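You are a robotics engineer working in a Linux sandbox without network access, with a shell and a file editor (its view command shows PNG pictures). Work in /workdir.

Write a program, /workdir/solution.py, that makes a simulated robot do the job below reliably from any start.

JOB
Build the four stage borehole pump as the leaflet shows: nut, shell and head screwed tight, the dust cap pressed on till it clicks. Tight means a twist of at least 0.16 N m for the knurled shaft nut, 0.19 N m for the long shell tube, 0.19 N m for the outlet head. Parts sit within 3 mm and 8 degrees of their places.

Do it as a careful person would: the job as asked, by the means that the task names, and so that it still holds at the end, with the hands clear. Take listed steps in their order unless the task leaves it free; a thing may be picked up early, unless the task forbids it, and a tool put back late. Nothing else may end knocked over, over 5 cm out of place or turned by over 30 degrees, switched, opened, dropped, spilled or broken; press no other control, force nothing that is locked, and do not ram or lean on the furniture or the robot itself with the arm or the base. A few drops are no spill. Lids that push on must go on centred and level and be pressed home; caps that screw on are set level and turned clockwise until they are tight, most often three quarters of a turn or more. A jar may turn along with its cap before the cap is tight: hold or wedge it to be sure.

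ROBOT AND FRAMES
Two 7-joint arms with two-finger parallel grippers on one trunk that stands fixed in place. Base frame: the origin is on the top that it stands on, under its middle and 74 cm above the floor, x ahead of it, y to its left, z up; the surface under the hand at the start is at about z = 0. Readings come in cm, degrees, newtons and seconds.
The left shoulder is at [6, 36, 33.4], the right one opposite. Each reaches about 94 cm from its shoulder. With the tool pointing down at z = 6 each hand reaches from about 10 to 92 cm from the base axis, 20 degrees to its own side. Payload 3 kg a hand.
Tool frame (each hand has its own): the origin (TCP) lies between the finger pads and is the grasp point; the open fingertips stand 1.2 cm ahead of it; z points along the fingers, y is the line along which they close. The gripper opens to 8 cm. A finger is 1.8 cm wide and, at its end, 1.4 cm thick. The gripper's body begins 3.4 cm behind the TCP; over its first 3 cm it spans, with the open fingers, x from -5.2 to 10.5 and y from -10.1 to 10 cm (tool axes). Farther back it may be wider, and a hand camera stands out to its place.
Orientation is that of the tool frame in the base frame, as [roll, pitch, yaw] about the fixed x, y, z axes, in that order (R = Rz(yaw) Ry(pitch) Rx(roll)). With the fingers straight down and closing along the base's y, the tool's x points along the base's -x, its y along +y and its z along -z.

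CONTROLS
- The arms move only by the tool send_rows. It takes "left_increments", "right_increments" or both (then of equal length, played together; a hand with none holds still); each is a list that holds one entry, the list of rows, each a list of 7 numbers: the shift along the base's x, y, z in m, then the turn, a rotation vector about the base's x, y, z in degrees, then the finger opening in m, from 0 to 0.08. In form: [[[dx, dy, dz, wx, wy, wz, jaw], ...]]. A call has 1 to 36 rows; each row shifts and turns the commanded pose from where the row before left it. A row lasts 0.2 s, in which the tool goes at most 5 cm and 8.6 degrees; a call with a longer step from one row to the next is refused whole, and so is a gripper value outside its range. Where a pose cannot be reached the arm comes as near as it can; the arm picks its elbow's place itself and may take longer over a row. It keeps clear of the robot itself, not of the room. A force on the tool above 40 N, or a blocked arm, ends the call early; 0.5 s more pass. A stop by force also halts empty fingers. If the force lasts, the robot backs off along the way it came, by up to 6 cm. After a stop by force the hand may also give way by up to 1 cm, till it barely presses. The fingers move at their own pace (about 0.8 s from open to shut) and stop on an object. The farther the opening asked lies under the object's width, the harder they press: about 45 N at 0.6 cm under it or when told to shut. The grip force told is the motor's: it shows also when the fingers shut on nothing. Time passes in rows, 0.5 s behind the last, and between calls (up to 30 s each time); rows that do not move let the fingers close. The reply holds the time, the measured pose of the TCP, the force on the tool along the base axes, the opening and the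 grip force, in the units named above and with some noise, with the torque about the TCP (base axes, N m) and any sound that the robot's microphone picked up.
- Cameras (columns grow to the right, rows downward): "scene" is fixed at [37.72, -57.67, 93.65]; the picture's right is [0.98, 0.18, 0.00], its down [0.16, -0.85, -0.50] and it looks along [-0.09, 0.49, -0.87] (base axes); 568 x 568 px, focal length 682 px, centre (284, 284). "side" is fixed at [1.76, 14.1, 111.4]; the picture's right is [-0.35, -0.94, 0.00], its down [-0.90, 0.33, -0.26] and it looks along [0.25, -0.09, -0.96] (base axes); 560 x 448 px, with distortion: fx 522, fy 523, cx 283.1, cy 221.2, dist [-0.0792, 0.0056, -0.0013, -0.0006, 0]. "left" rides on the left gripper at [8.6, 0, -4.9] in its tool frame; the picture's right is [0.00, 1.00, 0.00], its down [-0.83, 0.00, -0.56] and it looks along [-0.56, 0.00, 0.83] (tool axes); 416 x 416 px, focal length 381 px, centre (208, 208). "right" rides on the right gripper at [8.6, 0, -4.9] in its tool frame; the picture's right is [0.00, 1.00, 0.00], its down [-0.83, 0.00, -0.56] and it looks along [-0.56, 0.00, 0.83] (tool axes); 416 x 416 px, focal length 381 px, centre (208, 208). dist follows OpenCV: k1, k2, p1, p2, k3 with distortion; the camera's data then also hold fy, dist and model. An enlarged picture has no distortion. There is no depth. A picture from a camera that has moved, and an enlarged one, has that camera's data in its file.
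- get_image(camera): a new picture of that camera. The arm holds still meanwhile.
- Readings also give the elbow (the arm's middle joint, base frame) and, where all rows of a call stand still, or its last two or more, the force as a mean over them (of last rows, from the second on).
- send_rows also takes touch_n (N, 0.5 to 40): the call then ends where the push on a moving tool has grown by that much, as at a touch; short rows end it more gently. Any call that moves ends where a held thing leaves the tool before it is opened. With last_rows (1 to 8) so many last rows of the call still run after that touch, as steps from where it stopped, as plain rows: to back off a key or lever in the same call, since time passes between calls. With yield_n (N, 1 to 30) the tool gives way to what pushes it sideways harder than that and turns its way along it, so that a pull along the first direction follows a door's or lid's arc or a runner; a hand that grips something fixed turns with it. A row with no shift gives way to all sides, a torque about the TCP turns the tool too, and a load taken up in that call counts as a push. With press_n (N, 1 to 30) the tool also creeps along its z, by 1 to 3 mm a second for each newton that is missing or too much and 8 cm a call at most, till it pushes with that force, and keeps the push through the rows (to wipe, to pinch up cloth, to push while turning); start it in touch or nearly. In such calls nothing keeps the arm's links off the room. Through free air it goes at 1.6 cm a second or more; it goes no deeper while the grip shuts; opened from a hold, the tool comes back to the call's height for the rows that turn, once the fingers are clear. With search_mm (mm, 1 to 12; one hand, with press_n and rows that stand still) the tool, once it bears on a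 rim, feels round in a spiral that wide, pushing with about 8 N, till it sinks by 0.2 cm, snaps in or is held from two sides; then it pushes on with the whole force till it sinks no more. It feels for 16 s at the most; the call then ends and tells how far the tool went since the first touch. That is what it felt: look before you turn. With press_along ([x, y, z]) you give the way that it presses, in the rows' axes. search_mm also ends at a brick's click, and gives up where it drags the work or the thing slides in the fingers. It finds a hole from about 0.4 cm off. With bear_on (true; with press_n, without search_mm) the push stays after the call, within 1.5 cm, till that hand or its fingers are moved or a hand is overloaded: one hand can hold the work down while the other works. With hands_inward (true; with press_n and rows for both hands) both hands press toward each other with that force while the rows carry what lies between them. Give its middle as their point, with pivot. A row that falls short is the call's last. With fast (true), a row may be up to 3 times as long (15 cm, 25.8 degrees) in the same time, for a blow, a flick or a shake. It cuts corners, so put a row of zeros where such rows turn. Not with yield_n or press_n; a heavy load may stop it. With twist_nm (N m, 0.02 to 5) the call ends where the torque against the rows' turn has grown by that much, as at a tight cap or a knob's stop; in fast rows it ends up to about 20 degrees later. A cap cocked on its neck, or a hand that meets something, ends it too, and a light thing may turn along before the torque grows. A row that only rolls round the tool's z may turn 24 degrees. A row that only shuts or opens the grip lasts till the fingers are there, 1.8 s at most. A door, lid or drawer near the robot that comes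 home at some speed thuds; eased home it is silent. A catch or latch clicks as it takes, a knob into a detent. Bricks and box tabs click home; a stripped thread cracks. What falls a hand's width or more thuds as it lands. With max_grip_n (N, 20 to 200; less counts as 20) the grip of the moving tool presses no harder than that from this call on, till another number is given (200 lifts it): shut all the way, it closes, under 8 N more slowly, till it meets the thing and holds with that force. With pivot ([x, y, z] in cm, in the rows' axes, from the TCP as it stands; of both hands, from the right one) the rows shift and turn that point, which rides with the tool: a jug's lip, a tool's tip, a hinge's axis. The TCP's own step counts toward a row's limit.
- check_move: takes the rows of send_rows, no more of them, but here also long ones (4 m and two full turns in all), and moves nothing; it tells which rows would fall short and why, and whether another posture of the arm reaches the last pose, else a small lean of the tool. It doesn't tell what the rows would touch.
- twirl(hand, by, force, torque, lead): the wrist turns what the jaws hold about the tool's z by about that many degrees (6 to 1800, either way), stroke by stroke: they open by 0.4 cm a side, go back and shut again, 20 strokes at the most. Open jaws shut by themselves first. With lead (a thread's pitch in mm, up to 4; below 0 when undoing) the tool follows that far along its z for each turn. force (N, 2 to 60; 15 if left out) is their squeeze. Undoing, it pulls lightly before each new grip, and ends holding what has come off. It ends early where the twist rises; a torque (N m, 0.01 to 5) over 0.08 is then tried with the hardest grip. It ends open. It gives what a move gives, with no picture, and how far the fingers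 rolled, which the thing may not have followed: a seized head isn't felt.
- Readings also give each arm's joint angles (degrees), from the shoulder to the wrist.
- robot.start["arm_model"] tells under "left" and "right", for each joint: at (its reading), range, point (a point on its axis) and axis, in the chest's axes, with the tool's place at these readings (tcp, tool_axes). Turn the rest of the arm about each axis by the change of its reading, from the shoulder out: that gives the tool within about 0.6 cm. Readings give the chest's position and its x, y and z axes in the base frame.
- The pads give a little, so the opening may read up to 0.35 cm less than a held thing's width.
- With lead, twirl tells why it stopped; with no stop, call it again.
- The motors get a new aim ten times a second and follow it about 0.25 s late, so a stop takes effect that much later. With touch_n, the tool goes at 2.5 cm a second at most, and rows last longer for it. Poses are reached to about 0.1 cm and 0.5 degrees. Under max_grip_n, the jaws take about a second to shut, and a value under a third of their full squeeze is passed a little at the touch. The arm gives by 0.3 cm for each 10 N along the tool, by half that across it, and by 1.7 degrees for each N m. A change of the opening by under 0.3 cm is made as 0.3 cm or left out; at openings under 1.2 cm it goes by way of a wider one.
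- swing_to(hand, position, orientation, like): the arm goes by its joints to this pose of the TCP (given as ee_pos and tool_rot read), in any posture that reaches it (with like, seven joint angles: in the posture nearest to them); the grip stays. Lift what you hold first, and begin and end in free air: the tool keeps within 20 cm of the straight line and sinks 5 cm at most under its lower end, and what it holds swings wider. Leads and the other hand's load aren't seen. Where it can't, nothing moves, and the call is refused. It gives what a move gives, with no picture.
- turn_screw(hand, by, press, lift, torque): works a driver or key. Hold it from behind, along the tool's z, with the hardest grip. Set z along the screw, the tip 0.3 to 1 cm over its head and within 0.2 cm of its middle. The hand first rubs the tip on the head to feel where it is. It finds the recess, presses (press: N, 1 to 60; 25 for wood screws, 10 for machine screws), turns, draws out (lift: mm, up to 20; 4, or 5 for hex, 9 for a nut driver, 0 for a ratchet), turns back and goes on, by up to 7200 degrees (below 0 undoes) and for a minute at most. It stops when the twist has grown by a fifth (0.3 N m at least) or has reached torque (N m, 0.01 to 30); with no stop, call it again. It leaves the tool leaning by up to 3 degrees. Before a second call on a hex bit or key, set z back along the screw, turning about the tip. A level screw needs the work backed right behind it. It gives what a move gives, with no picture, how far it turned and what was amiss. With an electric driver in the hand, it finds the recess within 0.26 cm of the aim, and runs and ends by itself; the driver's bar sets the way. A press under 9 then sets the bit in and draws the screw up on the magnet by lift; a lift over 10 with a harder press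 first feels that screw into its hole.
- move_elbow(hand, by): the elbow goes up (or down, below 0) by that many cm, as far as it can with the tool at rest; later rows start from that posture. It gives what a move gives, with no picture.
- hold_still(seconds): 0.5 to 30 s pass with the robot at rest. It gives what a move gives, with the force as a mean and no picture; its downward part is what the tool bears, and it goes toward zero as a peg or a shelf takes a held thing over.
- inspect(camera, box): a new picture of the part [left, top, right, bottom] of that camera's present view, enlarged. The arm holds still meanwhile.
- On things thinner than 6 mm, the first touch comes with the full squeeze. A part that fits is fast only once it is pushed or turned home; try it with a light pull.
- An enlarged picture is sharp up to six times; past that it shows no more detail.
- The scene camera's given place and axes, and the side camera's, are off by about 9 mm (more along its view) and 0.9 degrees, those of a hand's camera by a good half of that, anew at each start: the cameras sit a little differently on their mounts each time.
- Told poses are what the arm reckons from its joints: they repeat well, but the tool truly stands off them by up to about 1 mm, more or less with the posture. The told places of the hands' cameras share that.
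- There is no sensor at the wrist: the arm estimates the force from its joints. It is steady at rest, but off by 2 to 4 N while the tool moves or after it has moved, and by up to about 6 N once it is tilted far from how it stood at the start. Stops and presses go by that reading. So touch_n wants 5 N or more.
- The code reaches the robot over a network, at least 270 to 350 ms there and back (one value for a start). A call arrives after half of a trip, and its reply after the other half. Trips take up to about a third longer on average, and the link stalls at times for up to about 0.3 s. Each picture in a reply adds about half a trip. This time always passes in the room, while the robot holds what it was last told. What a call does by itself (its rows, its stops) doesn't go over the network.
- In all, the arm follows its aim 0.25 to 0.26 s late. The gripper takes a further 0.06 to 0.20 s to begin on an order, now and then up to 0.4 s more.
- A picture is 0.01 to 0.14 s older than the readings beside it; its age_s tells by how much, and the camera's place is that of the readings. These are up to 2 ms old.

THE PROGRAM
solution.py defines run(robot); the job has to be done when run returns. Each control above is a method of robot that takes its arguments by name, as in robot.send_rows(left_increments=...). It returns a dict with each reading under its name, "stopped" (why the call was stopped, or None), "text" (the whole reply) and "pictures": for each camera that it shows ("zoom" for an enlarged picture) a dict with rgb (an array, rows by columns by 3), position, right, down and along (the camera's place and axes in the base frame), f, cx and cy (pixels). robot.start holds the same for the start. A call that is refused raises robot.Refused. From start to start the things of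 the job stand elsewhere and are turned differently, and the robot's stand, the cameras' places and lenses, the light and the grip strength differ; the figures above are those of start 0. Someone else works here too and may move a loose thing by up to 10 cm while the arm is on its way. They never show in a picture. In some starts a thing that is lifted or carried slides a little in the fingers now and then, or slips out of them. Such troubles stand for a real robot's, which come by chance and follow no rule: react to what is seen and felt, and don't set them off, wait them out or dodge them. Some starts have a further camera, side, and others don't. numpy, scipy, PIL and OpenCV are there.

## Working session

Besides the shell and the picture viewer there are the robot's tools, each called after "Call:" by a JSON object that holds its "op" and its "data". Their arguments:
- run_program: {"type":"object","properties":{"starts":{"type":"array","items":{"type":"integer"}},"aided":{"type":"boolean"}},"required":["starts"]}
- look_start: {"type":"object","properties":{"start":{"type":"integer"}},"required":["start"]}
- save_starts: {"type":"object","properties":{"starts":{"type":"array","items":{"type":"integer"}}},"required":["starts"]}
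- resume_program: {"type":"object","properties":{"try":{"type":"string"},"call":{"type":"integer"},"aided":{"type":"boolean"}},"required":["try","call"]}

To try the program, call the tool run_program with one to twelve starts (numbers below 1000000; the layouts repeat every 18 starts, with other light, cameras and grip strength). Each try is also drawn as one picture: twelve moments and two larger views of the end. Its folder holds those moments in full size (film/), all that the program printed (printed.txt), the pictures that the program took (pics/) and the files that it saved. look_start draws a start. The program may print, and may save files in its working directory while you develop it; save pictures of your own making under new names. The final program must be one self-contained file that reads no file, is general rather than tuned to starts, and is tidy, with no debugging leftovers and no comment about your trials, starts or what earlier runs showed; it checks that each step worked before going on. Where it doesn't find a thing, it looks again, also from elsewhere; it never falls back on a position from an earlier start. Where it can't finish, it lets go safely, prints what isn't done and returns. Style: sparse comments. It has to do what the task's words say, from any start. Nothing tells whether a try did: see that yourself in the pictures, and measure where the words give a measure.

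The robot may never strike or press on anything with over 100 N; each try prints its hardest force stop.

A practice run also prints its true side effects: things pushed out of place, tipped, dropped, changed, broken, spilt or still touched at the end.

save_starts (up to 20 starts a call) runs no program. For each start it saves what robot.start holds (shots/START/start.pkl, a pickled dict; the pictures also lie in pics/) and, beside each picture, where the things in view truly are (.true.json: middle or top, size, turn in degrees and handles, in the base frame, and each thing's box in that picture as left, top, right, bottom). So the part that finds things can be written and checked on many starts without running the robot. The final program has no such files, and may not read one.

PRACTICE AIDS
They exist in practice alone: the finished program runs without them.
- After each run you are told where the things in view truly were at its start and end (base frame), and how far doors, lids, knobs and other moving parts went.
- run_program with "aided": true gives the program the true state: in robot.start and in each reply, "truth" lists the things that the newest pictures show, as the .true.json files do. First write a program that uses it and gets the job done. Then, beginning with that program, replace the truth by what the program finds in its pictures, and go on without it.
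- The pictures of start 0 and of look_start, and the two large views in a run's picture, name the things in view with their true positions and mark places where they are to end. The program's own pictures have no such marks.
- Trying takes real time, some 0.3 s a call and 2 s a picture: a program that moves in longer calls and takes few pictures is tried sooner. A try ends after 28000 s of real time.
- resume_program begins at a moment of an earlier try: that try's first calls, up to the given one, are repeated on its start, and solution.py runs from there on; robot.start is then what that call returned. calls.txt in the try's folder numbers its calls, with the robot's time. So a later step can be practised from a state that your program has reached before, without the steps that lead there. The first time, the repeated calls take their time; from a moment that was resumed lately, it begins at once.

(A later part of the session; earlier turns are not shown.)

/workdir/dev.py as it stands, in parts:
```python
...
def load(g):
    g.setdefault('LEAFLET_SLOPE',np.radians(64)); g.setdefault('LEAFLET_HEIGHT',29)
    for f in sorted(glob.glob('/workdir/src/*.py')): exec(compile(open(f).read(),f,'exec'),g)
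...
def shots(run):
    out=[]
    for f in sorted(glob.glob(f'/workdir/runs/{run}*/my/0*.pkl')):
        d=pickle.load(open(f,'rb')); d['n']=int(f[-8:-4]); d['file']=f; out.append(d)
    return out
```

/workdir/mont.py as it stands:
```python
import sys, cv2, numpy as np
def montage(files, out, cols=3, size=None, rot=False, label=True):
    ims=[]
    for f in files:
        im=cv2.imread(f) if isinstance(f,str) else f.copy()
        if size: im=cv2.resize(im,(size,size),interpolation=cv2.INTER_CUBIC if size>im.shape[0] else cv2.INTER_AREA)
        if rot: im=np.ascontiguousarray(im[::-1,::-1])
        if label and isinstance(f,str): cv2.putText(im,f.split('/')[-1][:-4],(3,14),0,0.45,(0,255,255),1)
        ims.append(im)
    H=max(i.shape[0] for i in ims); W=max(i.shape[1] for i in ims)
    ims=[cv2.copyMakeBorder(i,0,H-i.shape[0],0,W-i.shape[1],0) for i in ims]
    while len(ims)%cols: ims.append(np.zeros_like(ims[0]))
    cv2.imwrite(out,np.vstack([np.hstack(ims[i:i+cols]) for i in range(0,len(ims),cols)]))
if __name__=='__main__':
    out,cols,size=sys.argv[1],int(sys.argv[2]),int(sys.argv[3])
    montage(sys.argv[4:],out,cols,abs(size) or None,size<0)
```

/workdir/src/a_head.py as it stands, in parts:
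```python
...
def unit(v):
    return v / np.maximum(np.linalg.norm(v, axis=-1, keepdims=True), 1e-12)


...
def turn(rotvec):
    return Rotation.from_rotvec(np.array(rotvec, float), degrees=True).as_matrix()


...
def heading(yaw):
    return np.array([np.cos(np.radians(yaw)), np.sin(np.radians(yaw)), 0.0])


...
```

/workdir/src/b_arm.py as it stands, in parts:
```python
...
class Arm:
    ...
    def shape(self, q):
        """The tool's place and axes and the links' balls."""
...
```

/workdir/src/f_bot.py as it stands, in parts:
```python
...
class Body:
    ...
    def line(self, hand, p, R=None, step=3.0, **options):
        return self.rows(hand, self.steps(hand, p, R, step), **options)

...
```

View /workdir/v/b.png

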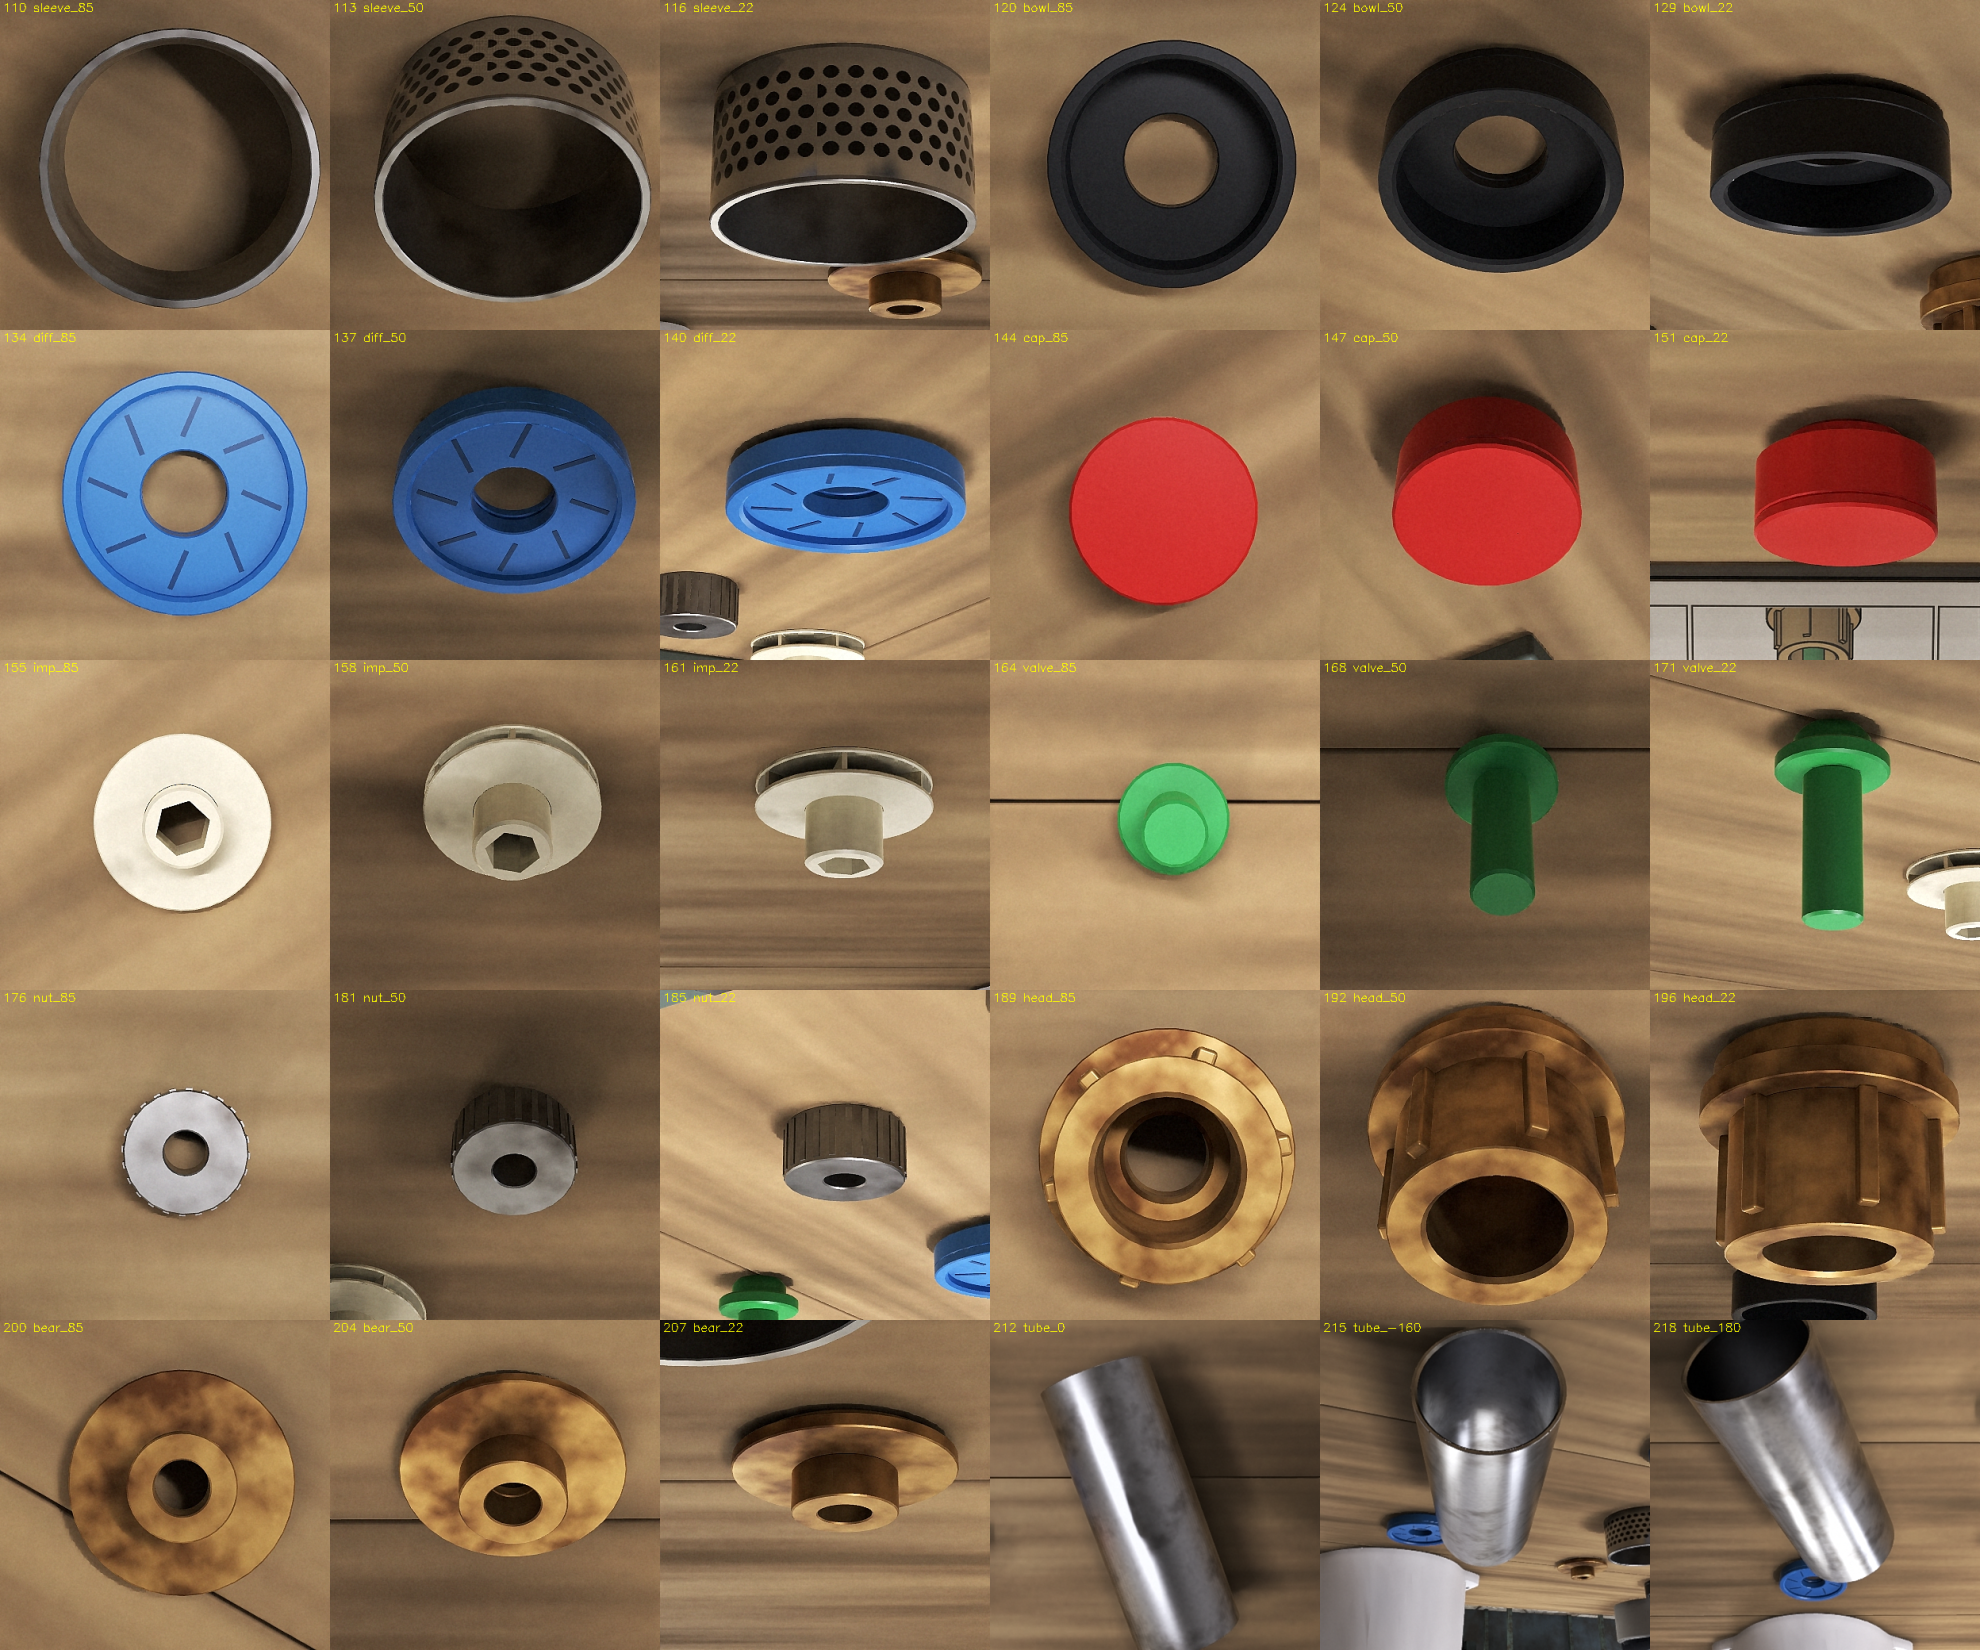

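```bash
cd /workdir; cat > vis.py <<'E'
import numpy as np,cv2
def proj(p,P):
    d=P-p['position']; z=d@p['along']; return p['cx']+p['f']*(d@p['right'])/z,p['cy']+p['f']*(d@p['down'])/z
def plane(pic,o,a,b,ra,rb,S,step,gain=1):
    A,B=np.meshgrid(np.arange(ra[0],ra[1],1/S),np.arange(rb[1],rb[0],-1/S))
    u,v=proj(pic,np.array(o)+A[...,None]*np.array(a)+B[...,None]*np.array(b))
    im=cv2.remap(pic['rgb'][...,::-1].copy(),u.astype('f')-.5,v.astype('f')-.5,2)
    im=(255*(im/255.)**(1/gain)).astype('u1')
    ov=im.copy()
    for x in np.arange(np.ceil(ra[0]),ra[1],step): cv2.line(ov,(int((x-ra[0])*S),0),(int((x-ra[0])*S),3000),(0,255,255),1); cv2.putText(im,f'{x:g}',(int((x-ra[0])*S),12),0,.4,(0,0,255))
    for y in np.arange(np.ceil(rb[0]),rb[1],step): cv2.line(ov,(0,int((rb[1]-y)*S)),(3000,int((rb[1]-y)*S)),(0,255,255),1); cv2.putText(im,f'{y:g}',(0,int((rb[1]-y)*S)),0,.4,(0,0,255))
    return cv2.addWeighted(im,.75,ov,.25,0)
E
python3 - <<'E'
import dev,numpy as np
from vis import *
from mont import montage
S={s['tag']:s for s in dev.shots('005')}
B=np.array([38.2,4.2,0])
def side(t,ra,rb,sc):
    p=S[t]['pic']; d=(B-p['position'])*[1,1,0]; d/=np.linalg.norm(d)
    return plane(p,B,[d[1],-d[0],0],[0,0,1],ra,rb,sc,1)
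montage([side('right_all7',(-6,6),(-2,22),25),side('right_top7',(-2.5,2.5),(14.5,20.5),100),side('right_mid7',(-5,5),(-1,9),60),
 side('left_top8',(-2.5,2.5),(14.5,20.5),100),side('left_mid8',(-5,5),(-1,9),60),plane(S['right_all4']['pic'],B+[0,0,.8],[0,-1,0],[1,0,0],(-7.5,7.5),(-7.5,7.5),40,1)],'v/a.png',3)
E
```

```text
(no output)
```

View /workdir/v/a.png

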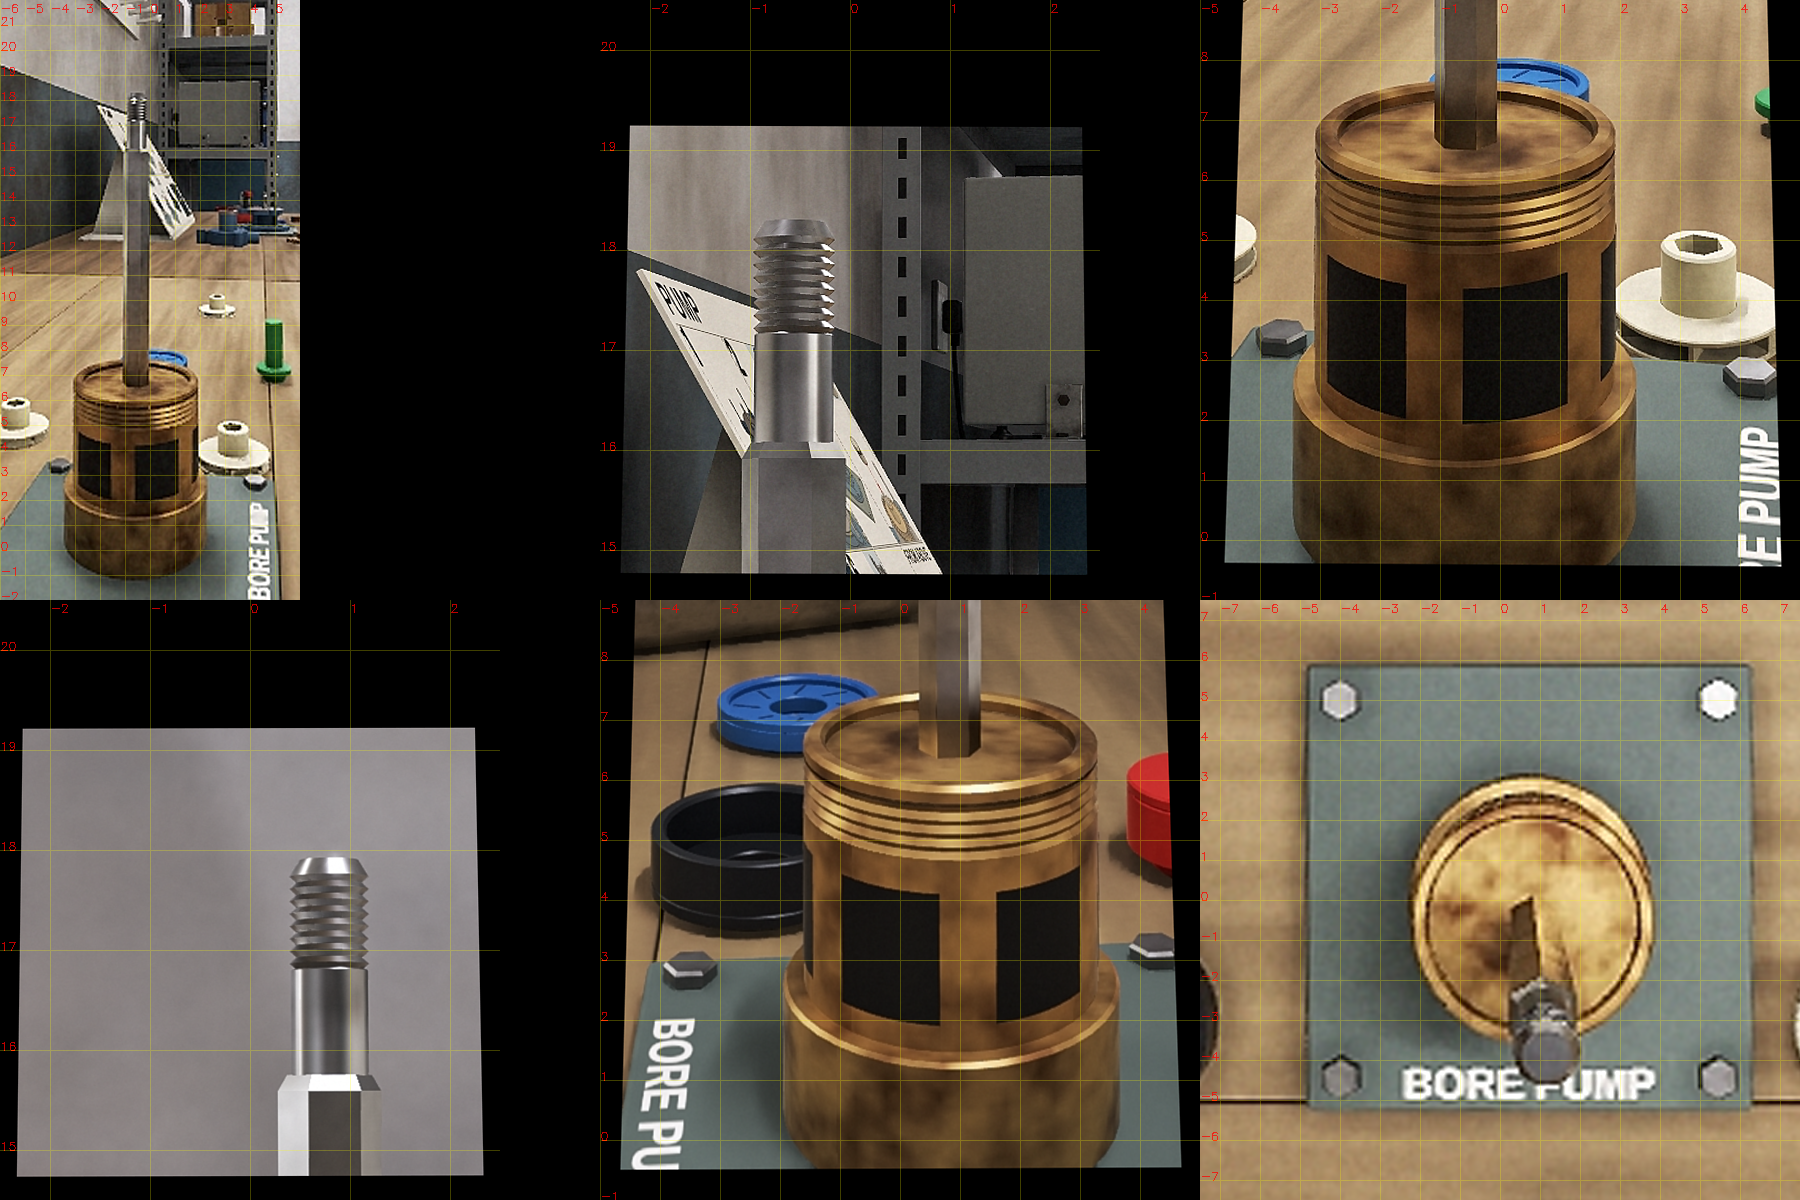

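```bash
cd /workdir; cat > src/d_fit.py <<'E'
# ---------------------------------------------------------------- fitting shapes to pictures

CAMERA_AT = np.array([8.6, 0.0, -4.9])
CAMERA_AXES = turn([0, -34.2, 0]) @ np.array([[0, -1, 0], [1, 0, 0], [0, 0, 1.0]])
CAMERA_F, CAMERA_MIDDLE = 380.6, 208.0


class Shape:
    """A turned part: closed outlines of (radius, height), and straight edges that it has besides."""
    CELL = 0.02

    def __init__(self, *outlines, lines=()):
        self.outlines = [np.array(outline, float) for outline in outlines]
        self.lines = np.array(lines, float).reshape(-1, 2, 3)
        corners = np.vstack(self.outlines)
        self.radius, self.height = corners.max(0)
        self.rims = np.unique(corners[corners[:, 0] > 0].round(3), axis=0)
        pairs = np.vstack([np.hstack([o, np.roll(o, -1, 0)]) for o in self.outlines])
        self.walls = pairs[(pairs[:, 0] == pairs[:, 2]) & (pairs[:, 0] > 0) & (pairs[:, 3] > pairs[:, 1] + 0.25)]
        mask = np.zeros((int(self.height / self.CELL) + 3, 2 * int(self.radius / self.CELL) + 5), np.uint8)
        self.axis = mask.shape[1] // 2
        for outline, side in itertools.product(self.outlines, (1, -1)):
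            cv2.fillPoly(mask, [np.round(outline * [side, 1] / self.CELL + [self.axis, 1]).astype(np.int32)], 1)
        self.solid = cv2.erode(mask, np.ones((3, 3), np.uint8)) > 0

    def blocks(self, points, eye):
        reach = np.r_[np.arange(0.05, 1, 0.05), np.arange(1, 6, 0.1), np.arange(6, 20, 0.25)]
        ray = points[:, None] + reach[:, None] * unit(eye - points)[:, None]
        column = np.round(np.hypot(ray[..., 0], ray[..., 1]) / self.CELL).astype(int) + self.axis
        row = np.round(ray[..., 2] / self.CELL).astype(int) + 1
        rows, columns = self.solid.shape
        return self.solid[np.clip(row, 0, rows - 1), np.minimum(column, columns - 1)].any(1)

    def edges(self, eye, spacing=0.2):
        """Points and directions of the edges that show from eye, all in the part's frame."""
        points, ways = [], []
        for r, z in self.rims:
            a = np.linspace(0, 2 * np.pi, max(16, int(2 * np.pi * r / spacing)), endpoint=False)
            points.append(np.stack([r * np.cos(a), r * np.sin(a), z + 0 * a], -1))
            ways.append(np.stack([-np.sin(a), np.cos(a), 0 * a], -1))
        lines = list(self.lines)
        away, bearing = np.hypot(eye[0], eye[1]), np.degrees(np.arctan2(eye[1], eye[0]))
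        for r, low, _, high in self.walls[self.walls[:, 0] < 0.8 * away]:
            for side in (1, -1):
                foot = r * heading(bearing + side * np.degrees(np.arccos(r / away)))
                lines.append((foot + low * UP, foot + high * UP))
        for a, b in lines:
            count = int(np.linalg.norm(b - a) / spacing) + 1
            points.append(a + (np.arange(count)[:, None] + 0.5) / count * (b - a))
            ways.append(np.tile(unit(b - a), (count, 1)))
        points, ways = np.vstack(points), np.vstack(ways)
        shown = ~self.blocks(points, eye)
        return points[shown], ways[shown]


class Picture:
    """A hand camera's picture; mount is the camera's turn and shift against its told place."""

    def __init__(self, data, mount):
        self.rgb = data['rgb']
        self.tone = np.log(cv2.GaussianBlur(self.rgb.astype(np.float32), (0, 0), 0.9) + 25)
        self.f, self.centre = data['f'], np.array([data['cx'], data['cy']]) - 0.5
        axes = np.column_stack([data['right'], data['down'], data['along']])
        self.told = np.array(data['position'], float), Rotation.from_matrix(axes).as_matrix()
        self.p, self.R = self.mounted(mount)

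    def mounted(self, mount):
        p, R = self.told
        return p + R @ mount[3:], R @ turn(mount[:3])

    def pixels(self, seen):
        return self.centre + self.f * seen[..., :2] / np.maximum(seen[..., 2:], 1e-3)

    def project(self, points):
        return self.pixels((points - self.p) @ self.R)

    def ground(self, pixel, z):
        flat = (np.asarray(pixel, float) - self.centre) / self.f
        ray = np.concatenate([flat, np.ones_like(flat[..., :1])], -1) @ self.R.T
        return self.p + ray * (z - self.p[2]) / ray[..., 2:]

    def inside(self, pixels, border=3):
        return ((pixels > border) & (pixels < np.array(self.rgb.shape[1::-1]) - 1 - border)).all(-1)

    def relative(self, p, R, mount=None):
        """A thing's pose in the camera's frame."""
        at, axes = (self.p, self.R) if mount is None else self.mounted(mount)
        return (p - at) @ axes, axes.T @ R

    def sample(self, pixels, image=None):
        flat = pixels.reshape(len(pixels), -1, 2).astype(np.float32)
        values = cv2.remap(self.tone if image is None else image, flat, None, cv2.INTER_LINEAR, borderMode=cv2.BORDER_REPLICATE)
        return values.reshape(*pixels.shape[:-1], -1)

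    def contrast(self, pixels, normals, offsets):
        """How clearly, from 0 to 1, an edge crosses each normal at each offset."""
        along = normals[:, ::-1] * [1, -1]
        line = pixels[:, None] + offsets[:, None] * normals[:, None]

        def band(shift):
            return sum(self.sample(line + shift * normals[:, None] + t * along[:, None]) for t in (-2, 0, 2)) / 3

        across = np.linalg.norm(band(1) - band(-1), axis=-1)
        aside = np.linalg.norm(self.sample(line + 2 * along[:, None]) - self.sample(line - 2 * along[:, None]), axis=-1) / 2
        across = np.maximum(across - aside, 0)
        return across ** 2 / (across ** 2 + 0.12 ** 2), across


class Sight:
    """The edges of a shape in one picture; place(x) is the shape's pose in the camera's frame."""

    def __init__(self, picture, shape, place, hidden=None):
        self.picture, self.shape, self.place, self.hidden = picture, shape, place, hidden

    def lay_out(self, x):
        p, R = self.place(x)
        self.scale = self.picture.f / np.linalg.norm(p + R[:, 2] * self.shape.height / 2)
        points, ways = self.shape.edges(-p @ R, max(0.12, 7 / self.scale))
        seen = p + points @ R.T
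        pixels = self.picture.pixels(seen)
        keep = self.picture.inside(pixels) & (seen[:, 2] > 1)
        if self.hidden:
            keep &= ~self.hidden(seen)
        self.points, self.ways = points[keep], ways[keep]

    def pixels(self, x, lead=0.0):
        p, R = self.place(x)
        return self.picture.pixels(p + (self.points + lead * self.ways) @ R.T)

    def match(self, x, reach):
        """Looks across each edge, about reach cm to either side, for where the picture has it."""
        self.at = self.pixels(x)
        self.normals = unit(self.pixels(x, 0.01) - self.at)[:, ::-1] * [1, -1]
        self.spread = max(reach * self.scale, 1.0)
        self.offset = self.weight = self.support = np.zeros(0)
        if len(self.at):
            offsets = np.arange(-int(2.5 * self.spread) - 1, int(2.5 * self.spread) + 2, 1.0)
            clear, raw = self.picture.contrast(self.at, self.normals, offsets)
            left, middle, right = raw[:, :-2], raw[:, 1:-1], raw[:, 2:]
            peak = offsets[1:-1] + np.clip((right - left) / (2 * np.maximum(2 * middle - left - right, 1e-6)), -0.5, 0.5)
            odds = clear[:, 1:-1] * (middle >= left) * (middle > right) * np.exp(-0.5 * (peak / self.spread) ** 2)
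            self.support = odds.max(1)
            self.offset = (odds ** 2 * peak).sum(1) / ((odds ** 2).sum(1) + 1e-9)
            self.weight = np.sqrt(self.support / (self.support + 0.3))

    def misses(self, x):
        return self.weight * (dot(self.pixels(x) - self.at, self.normals) - self.offset) / (1.5 * self.spread)


def fit(sights, x, leeway, reaches=(0.2, 0.12, 0.07, 0.04, 0.025, 0.02), prior=None):
    """Moves x till the edges match; returns it with the share of the edges that the pictures bear out."""
    x, leeway = np.array(x, float), np.array(leeway, float)
    prior = x.copy() if prior is None else prior

    def misses(v):
        return np.concatenate([sight.misses(v) for sight in sights] + [(v - prior) / leeway])

    for reach in reaches:
        for sight in sights:
            sight.lay_out(x)
        for _ in range(3):
            for sight in sights:
                sight.match(x, reach)
            now = misses(x)
            J = np.column_stack([(misses(x + step) - now) / step.sum() for step in np.diag(leeway * 1e-3)])
            x -= np.linalg.lstsq(J, now, rcond=None)[0]
    support = np.concatenate([sight.support for sight in sights])
    return x, support.mean() if len(support) > 20 else 0.0


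E
cat >> vis.py <<'E'
def draw(sight,x,k=1.5,gain=1):
    im=cv2.resize(sight.picture.rgb[...,::-1],None,fx=k,fy=k,interpolation=cv2.INTER_CUBIC)
    im=(255*(im/255.)**(1/gain)).astype('u1')
    for p,s in zip(sight.pixels(x),sight.support):
        u,v=(p+.5)*k-.5
        cv2.circle(im,(int(u*16),int(v*16)),16,(0,255,0) if s>.3 else (0,0,255),-1,cv2.LINE_AA,4)
    return im
E
cat > /tmp/t.py <<'E'
import dev; dev.load(globals())
from vis import *; from mont import montage
np.set_printoptions(precision=3,suppress=True,linewidth=170)
S=[s for s in dev.shots('005') if s['tag'].startswith(('left','right'))]
def hexagon(c,r,z): 
    P=[np.array([*c,z])+r*heading(a) for a in range(0,361,60)]; return list(zip(P,P[1:]))
sq=[np.array([a*5.5,b*5.5,.6]) for a,b in((1,1),(1,-1),(-1,-1),(-1,1),(1,1))]
base=Shape([(0,.6),(2.8,.6),(2.8,2.55),(2.75,2.6),(2.45,2.6),(2.45,6.8),(2.35,6.9),(2.2,6.9),(2.1,6.8),(2.1,6.6),(0,6.6)],[(0,15.9),(.4,15.9),(.4,17.95),(.29,18.1),(0,18.1)],lines=list(zip(sq,sq[1:])))
res={}
for h in HANDS:
    pics=[(s['tag'],Picture(s['pic'],np.zeros(6))) for s in S if s['cam']==h]
    sights=[Sight(p,base,lambda x,p=p:p.relative(np.array([x[0],x[1],x[2]]),np.eye(3),x[3:])) for t,p in pics]
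    x,sc=fit(sights,[38.45,3.45,0,0,0,0,0,0,0],[1,1,.2,.5,.5,.5,.4,.4,.4],(.5,.4,.3,.2,.15,.1,.07,.05,.04))
    print(h,x,sc); res[h]=x
    if h=='right': montage([draw(s,x,1.2) for s in sights[12:24]],'v/a.png',3)
import pickle; pickle.dump(res,open('/tmp/cal.pkl','wb'))
E
time python3 - < /tmp/t.py
```

```text
left [38.486  3.963  0.107 -0.181  0.586  0.071  0.247  0.096 -0.515] 0.6200289347437885
right [38.406  3.93   0.091 -0.071 -0.423 -0.115 -0.17   0.045  0.503] 0.6447705634625258
real	0m20.665s
user	0m25.190s
sys	0m1.199s
```

View /workdir/v/a.png

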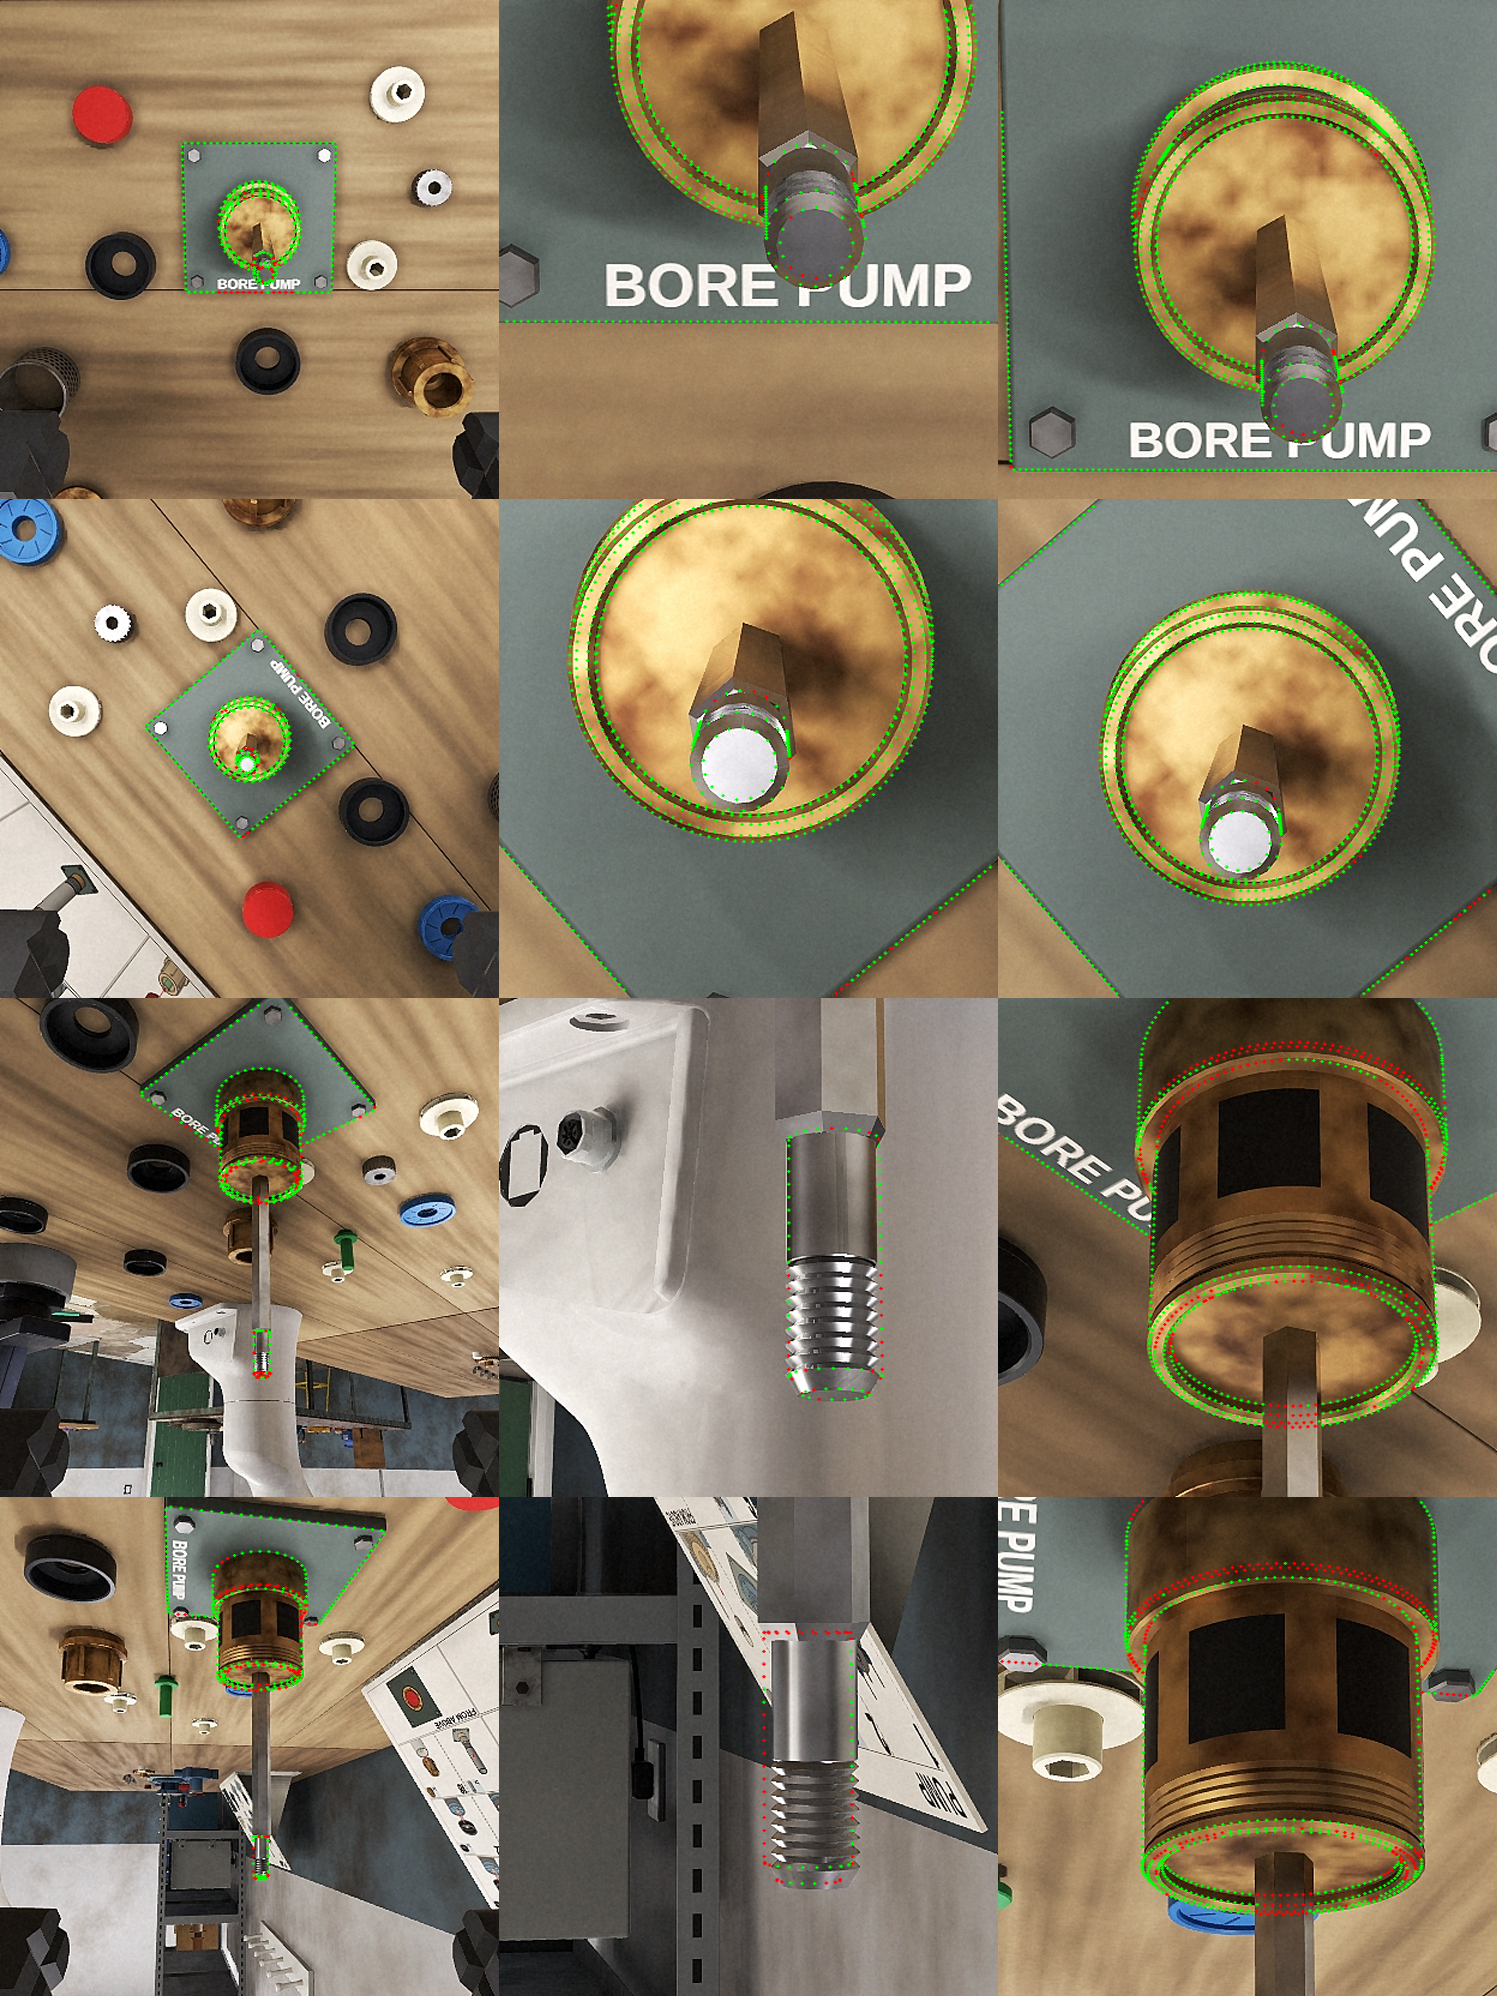

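```bash
cd /workdir; cat > /tmp/hough.py <<'E'
import dev; dev.load(globals())
from vis import *; from mont import montage
import pickle
np.set_printoptions(precision=3,suppress=True,linewidth=170)
cal=pickle.load(open('/tmp/cal.pkl','rb'))
def heat(views,shape,rmax,z0,z1,cell=.02):
    Rr,Z=np.meshgrid(np.arange(cell,rmax,cell),np.arange(z1,z0,-cell))
    out=[]
    for pic,(p,R) in views:
        g=np.stack([cv2.Sobel(pic.tone,cv2.CV_32F,1,0)/4,cv2.Sobel(pic.tone,cv2.CV_32F,0,1)/4],0)
        acc=np.zeros_like(Rr); 
        for a in np.arange(0,360,5):
            P=Rr[...,None]*heading(a)+Z[...,None]*UP
            uv=pic.pixels(p+P@R.T); t=unit(pic.pixels(p+(P+.01*heading(a+90))@R.T)-uv)
            gx=pic.sample(uv,g[0]); gy=pic.sample(uv,g[1])
            n=np.linalg.norm(gx*t[...,1:]-gy*t[...,:1],axis=-1); s=np.linalg.norm(gx*t[...,:1]+gy*t[...,1:],axis=-1)
            n=np.maximum(n-3*s,0); acc+=n/(n+.15)*pic.inside(uv)
        out.append(acc/72)
    return Rr,Z,np.mean(out,0)
def show(Rr,Z,H,shape,name,S=3,cell=.02):
    im=cv2.applyColorMap((255*np.clip((H/H.max())**1.5,0,1)).astype('u1'),cv2.COLORMAP_INFERNO); im=cv2.resize(im,None,fx=S,fy=S)
    f=lambda r,z:(int((r/cell-.5)*S),int(((Z[0,0]-z)/cell+.5)*S))
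    for o in shape.outlines: cv2.polylines(im,[np.array([f(*v) for v in o])],True,(0,255,0),1)
    cv2.putText(im,name,(5,15),0,.6,(255,255,255))
    m=(H==ndimage.maximum_filter(H,5))&(H>.45*H.max())
    pk=sorted(zip(-H[m],Rr[m],Z[m]))[:14]
    print(name,' '.join(f'({r:.2f},{z:.2f}):{-h:.2f}' for h,r,z in sorted(pk,key=lambda v:(-round(v[2],1),v[1]))))
    return im
E
cat > /tmp/t.py <<'E'
exec(open('/tmp/hough.py').read())
S=[s for s in dev.shots('005') if s['tag'].startswith(('left','right'))]
sq=[np.array([a*5.5,b*5.5,.7]) for a,b in((1,1),(1,-1),(-1,-1),(-1,1),(1,1))]
base=Shape([(0,.7),(2.8,.7),(2.8,2.85),(2.75,2.9),(2.45,2.9),(2.45,6.9),(2.35,7),(2.2,7),(2.1,6.9),(2.1,6.7),(0,6.7)],[(0,16),(.4,16),(.4,18.05),(.3,18.2),(0,18.2)],lines=list(zip(sq,sq[1:])))
V=[]
for i in range(0,len(S),3):
    h=S[i]['cam']; x0=cal[h]; B=np.array([x0[0],x0[1],0])
    pics=[Picture(s['pic'],x0[3:]) for s in S[i:i+3]]
    sights=[Sight(p,base,lambda x,p=p:p.relative(B+x[:3],turn(x[3:]))) for p in pics]
    x,sc=fit(sights,np.zeros(6),[.05,.05,.05,.1,.1,.1],(.1,.07,.05,.03,.02))
    print(S[i]['tag'],x,round(sc,2))
    V.append([(s.picture,s.place(x)) for s in sights])
montage([show(*heat([v[2] for v in V],base,3.2,0,7.6),base,'mid',2),show(*heat([v[1] for v in V],base,1,15,19,.01),base,'top',2,.01)],'v/a.png',2)
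E
time python3 - < /tmp/t.py
```

```text
left_all0 [ 0.003  0.011  0.037 -0.081 -0.003  0.012] 0.6
left_all1 [ 0.001 -0.018  0.033 -0.042 -0.034  0.032] 0.62
left_all2 [ 0.015  0.004  0.036 -0.086  0.036  0.063] 0.6
left_all3 [-0.008  0.002  0.026 -0.033  0.036  0.046] 0.52
left_all4 [ 0.001 -0.013  0.069 -0.056 -0.001  0.062] 0.65
left_all5 [-0.026 -0.006  0.114 -0.05   0.005  0.027] 0.58
left_all6 [ 0.002  0.021 -0.017 -0.021 -0.012  0.018] 0.47
left_all8 [-0.011 -0.017 -0.009  0.035  0.003 -0.015] 0.49
left_all9 [ 0.008 -0.001 -0.008 -0.035 -0.05   0.052] 0.54
left_all10 [ 0.009 -0.01   0.03  -0.108  0.063  0.013] 0.52
right_all0 [-0.014 -0.038 -0.004 -0.096 -0.019  0.113] 0.63
right_all1 [ 0.031 -0.017 -0.001 -0.062 -0.043 -0.047] 0.56
right_all2 [-0.033  0.012  0.011 -0.146  0.032  0.063] 0.65
right_all3 [-0.001 -0.002  0.036 -0.068  0.057  0.087] 0.62
right_all4 [-0.011 -0.011  0.071 -0.094  0.022  0.036] 0.68
right_all5 [-0.003 -0.04   0.054 -0.141  0.028  0.02 ] 0.72
right_all6 [-0.027  0.01  -0.014 -0.039  0.038  0.001] 0.53
right_all7 [ 0.037 -0.002  0.021 -0.121  0.061 -0.032] 0.52
right_all9 [-0.009  0.001 -0.041 -0.009  0.03   0.019] 0.55
right_all10 [ 0.025 -0.001  0.007 -0.139 -0.02   0.014] 0.58
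mid (2.18,6.98):0.52 (2.38,6.98):0.46 (2.10,6.90):0.53 (2.46,6.90):0.53 (2.10,6.74):0.48 (2.48,6.74):0.41 (2.48,6.68):0.40 (2.22,6.64):0.34 (2.44,6.60):0.38 (2.48,6.50):0.31 (2.26,6.44):0.31 (2.48,6.30):0.29 (2.46,3.34):0.28 (2.82,2.88):0.43
top (0.30,18.21):0.43 (0.40,18.04):0.30 (0.41,17.92):0.20 (0.40,17.16):0.29 (0.39,17.11):0.28 (0.39,16.03):0.22 (0.46,15.87):0.21
real	0m45.108s
user	0m46.025s
sys	0m0.868s
```

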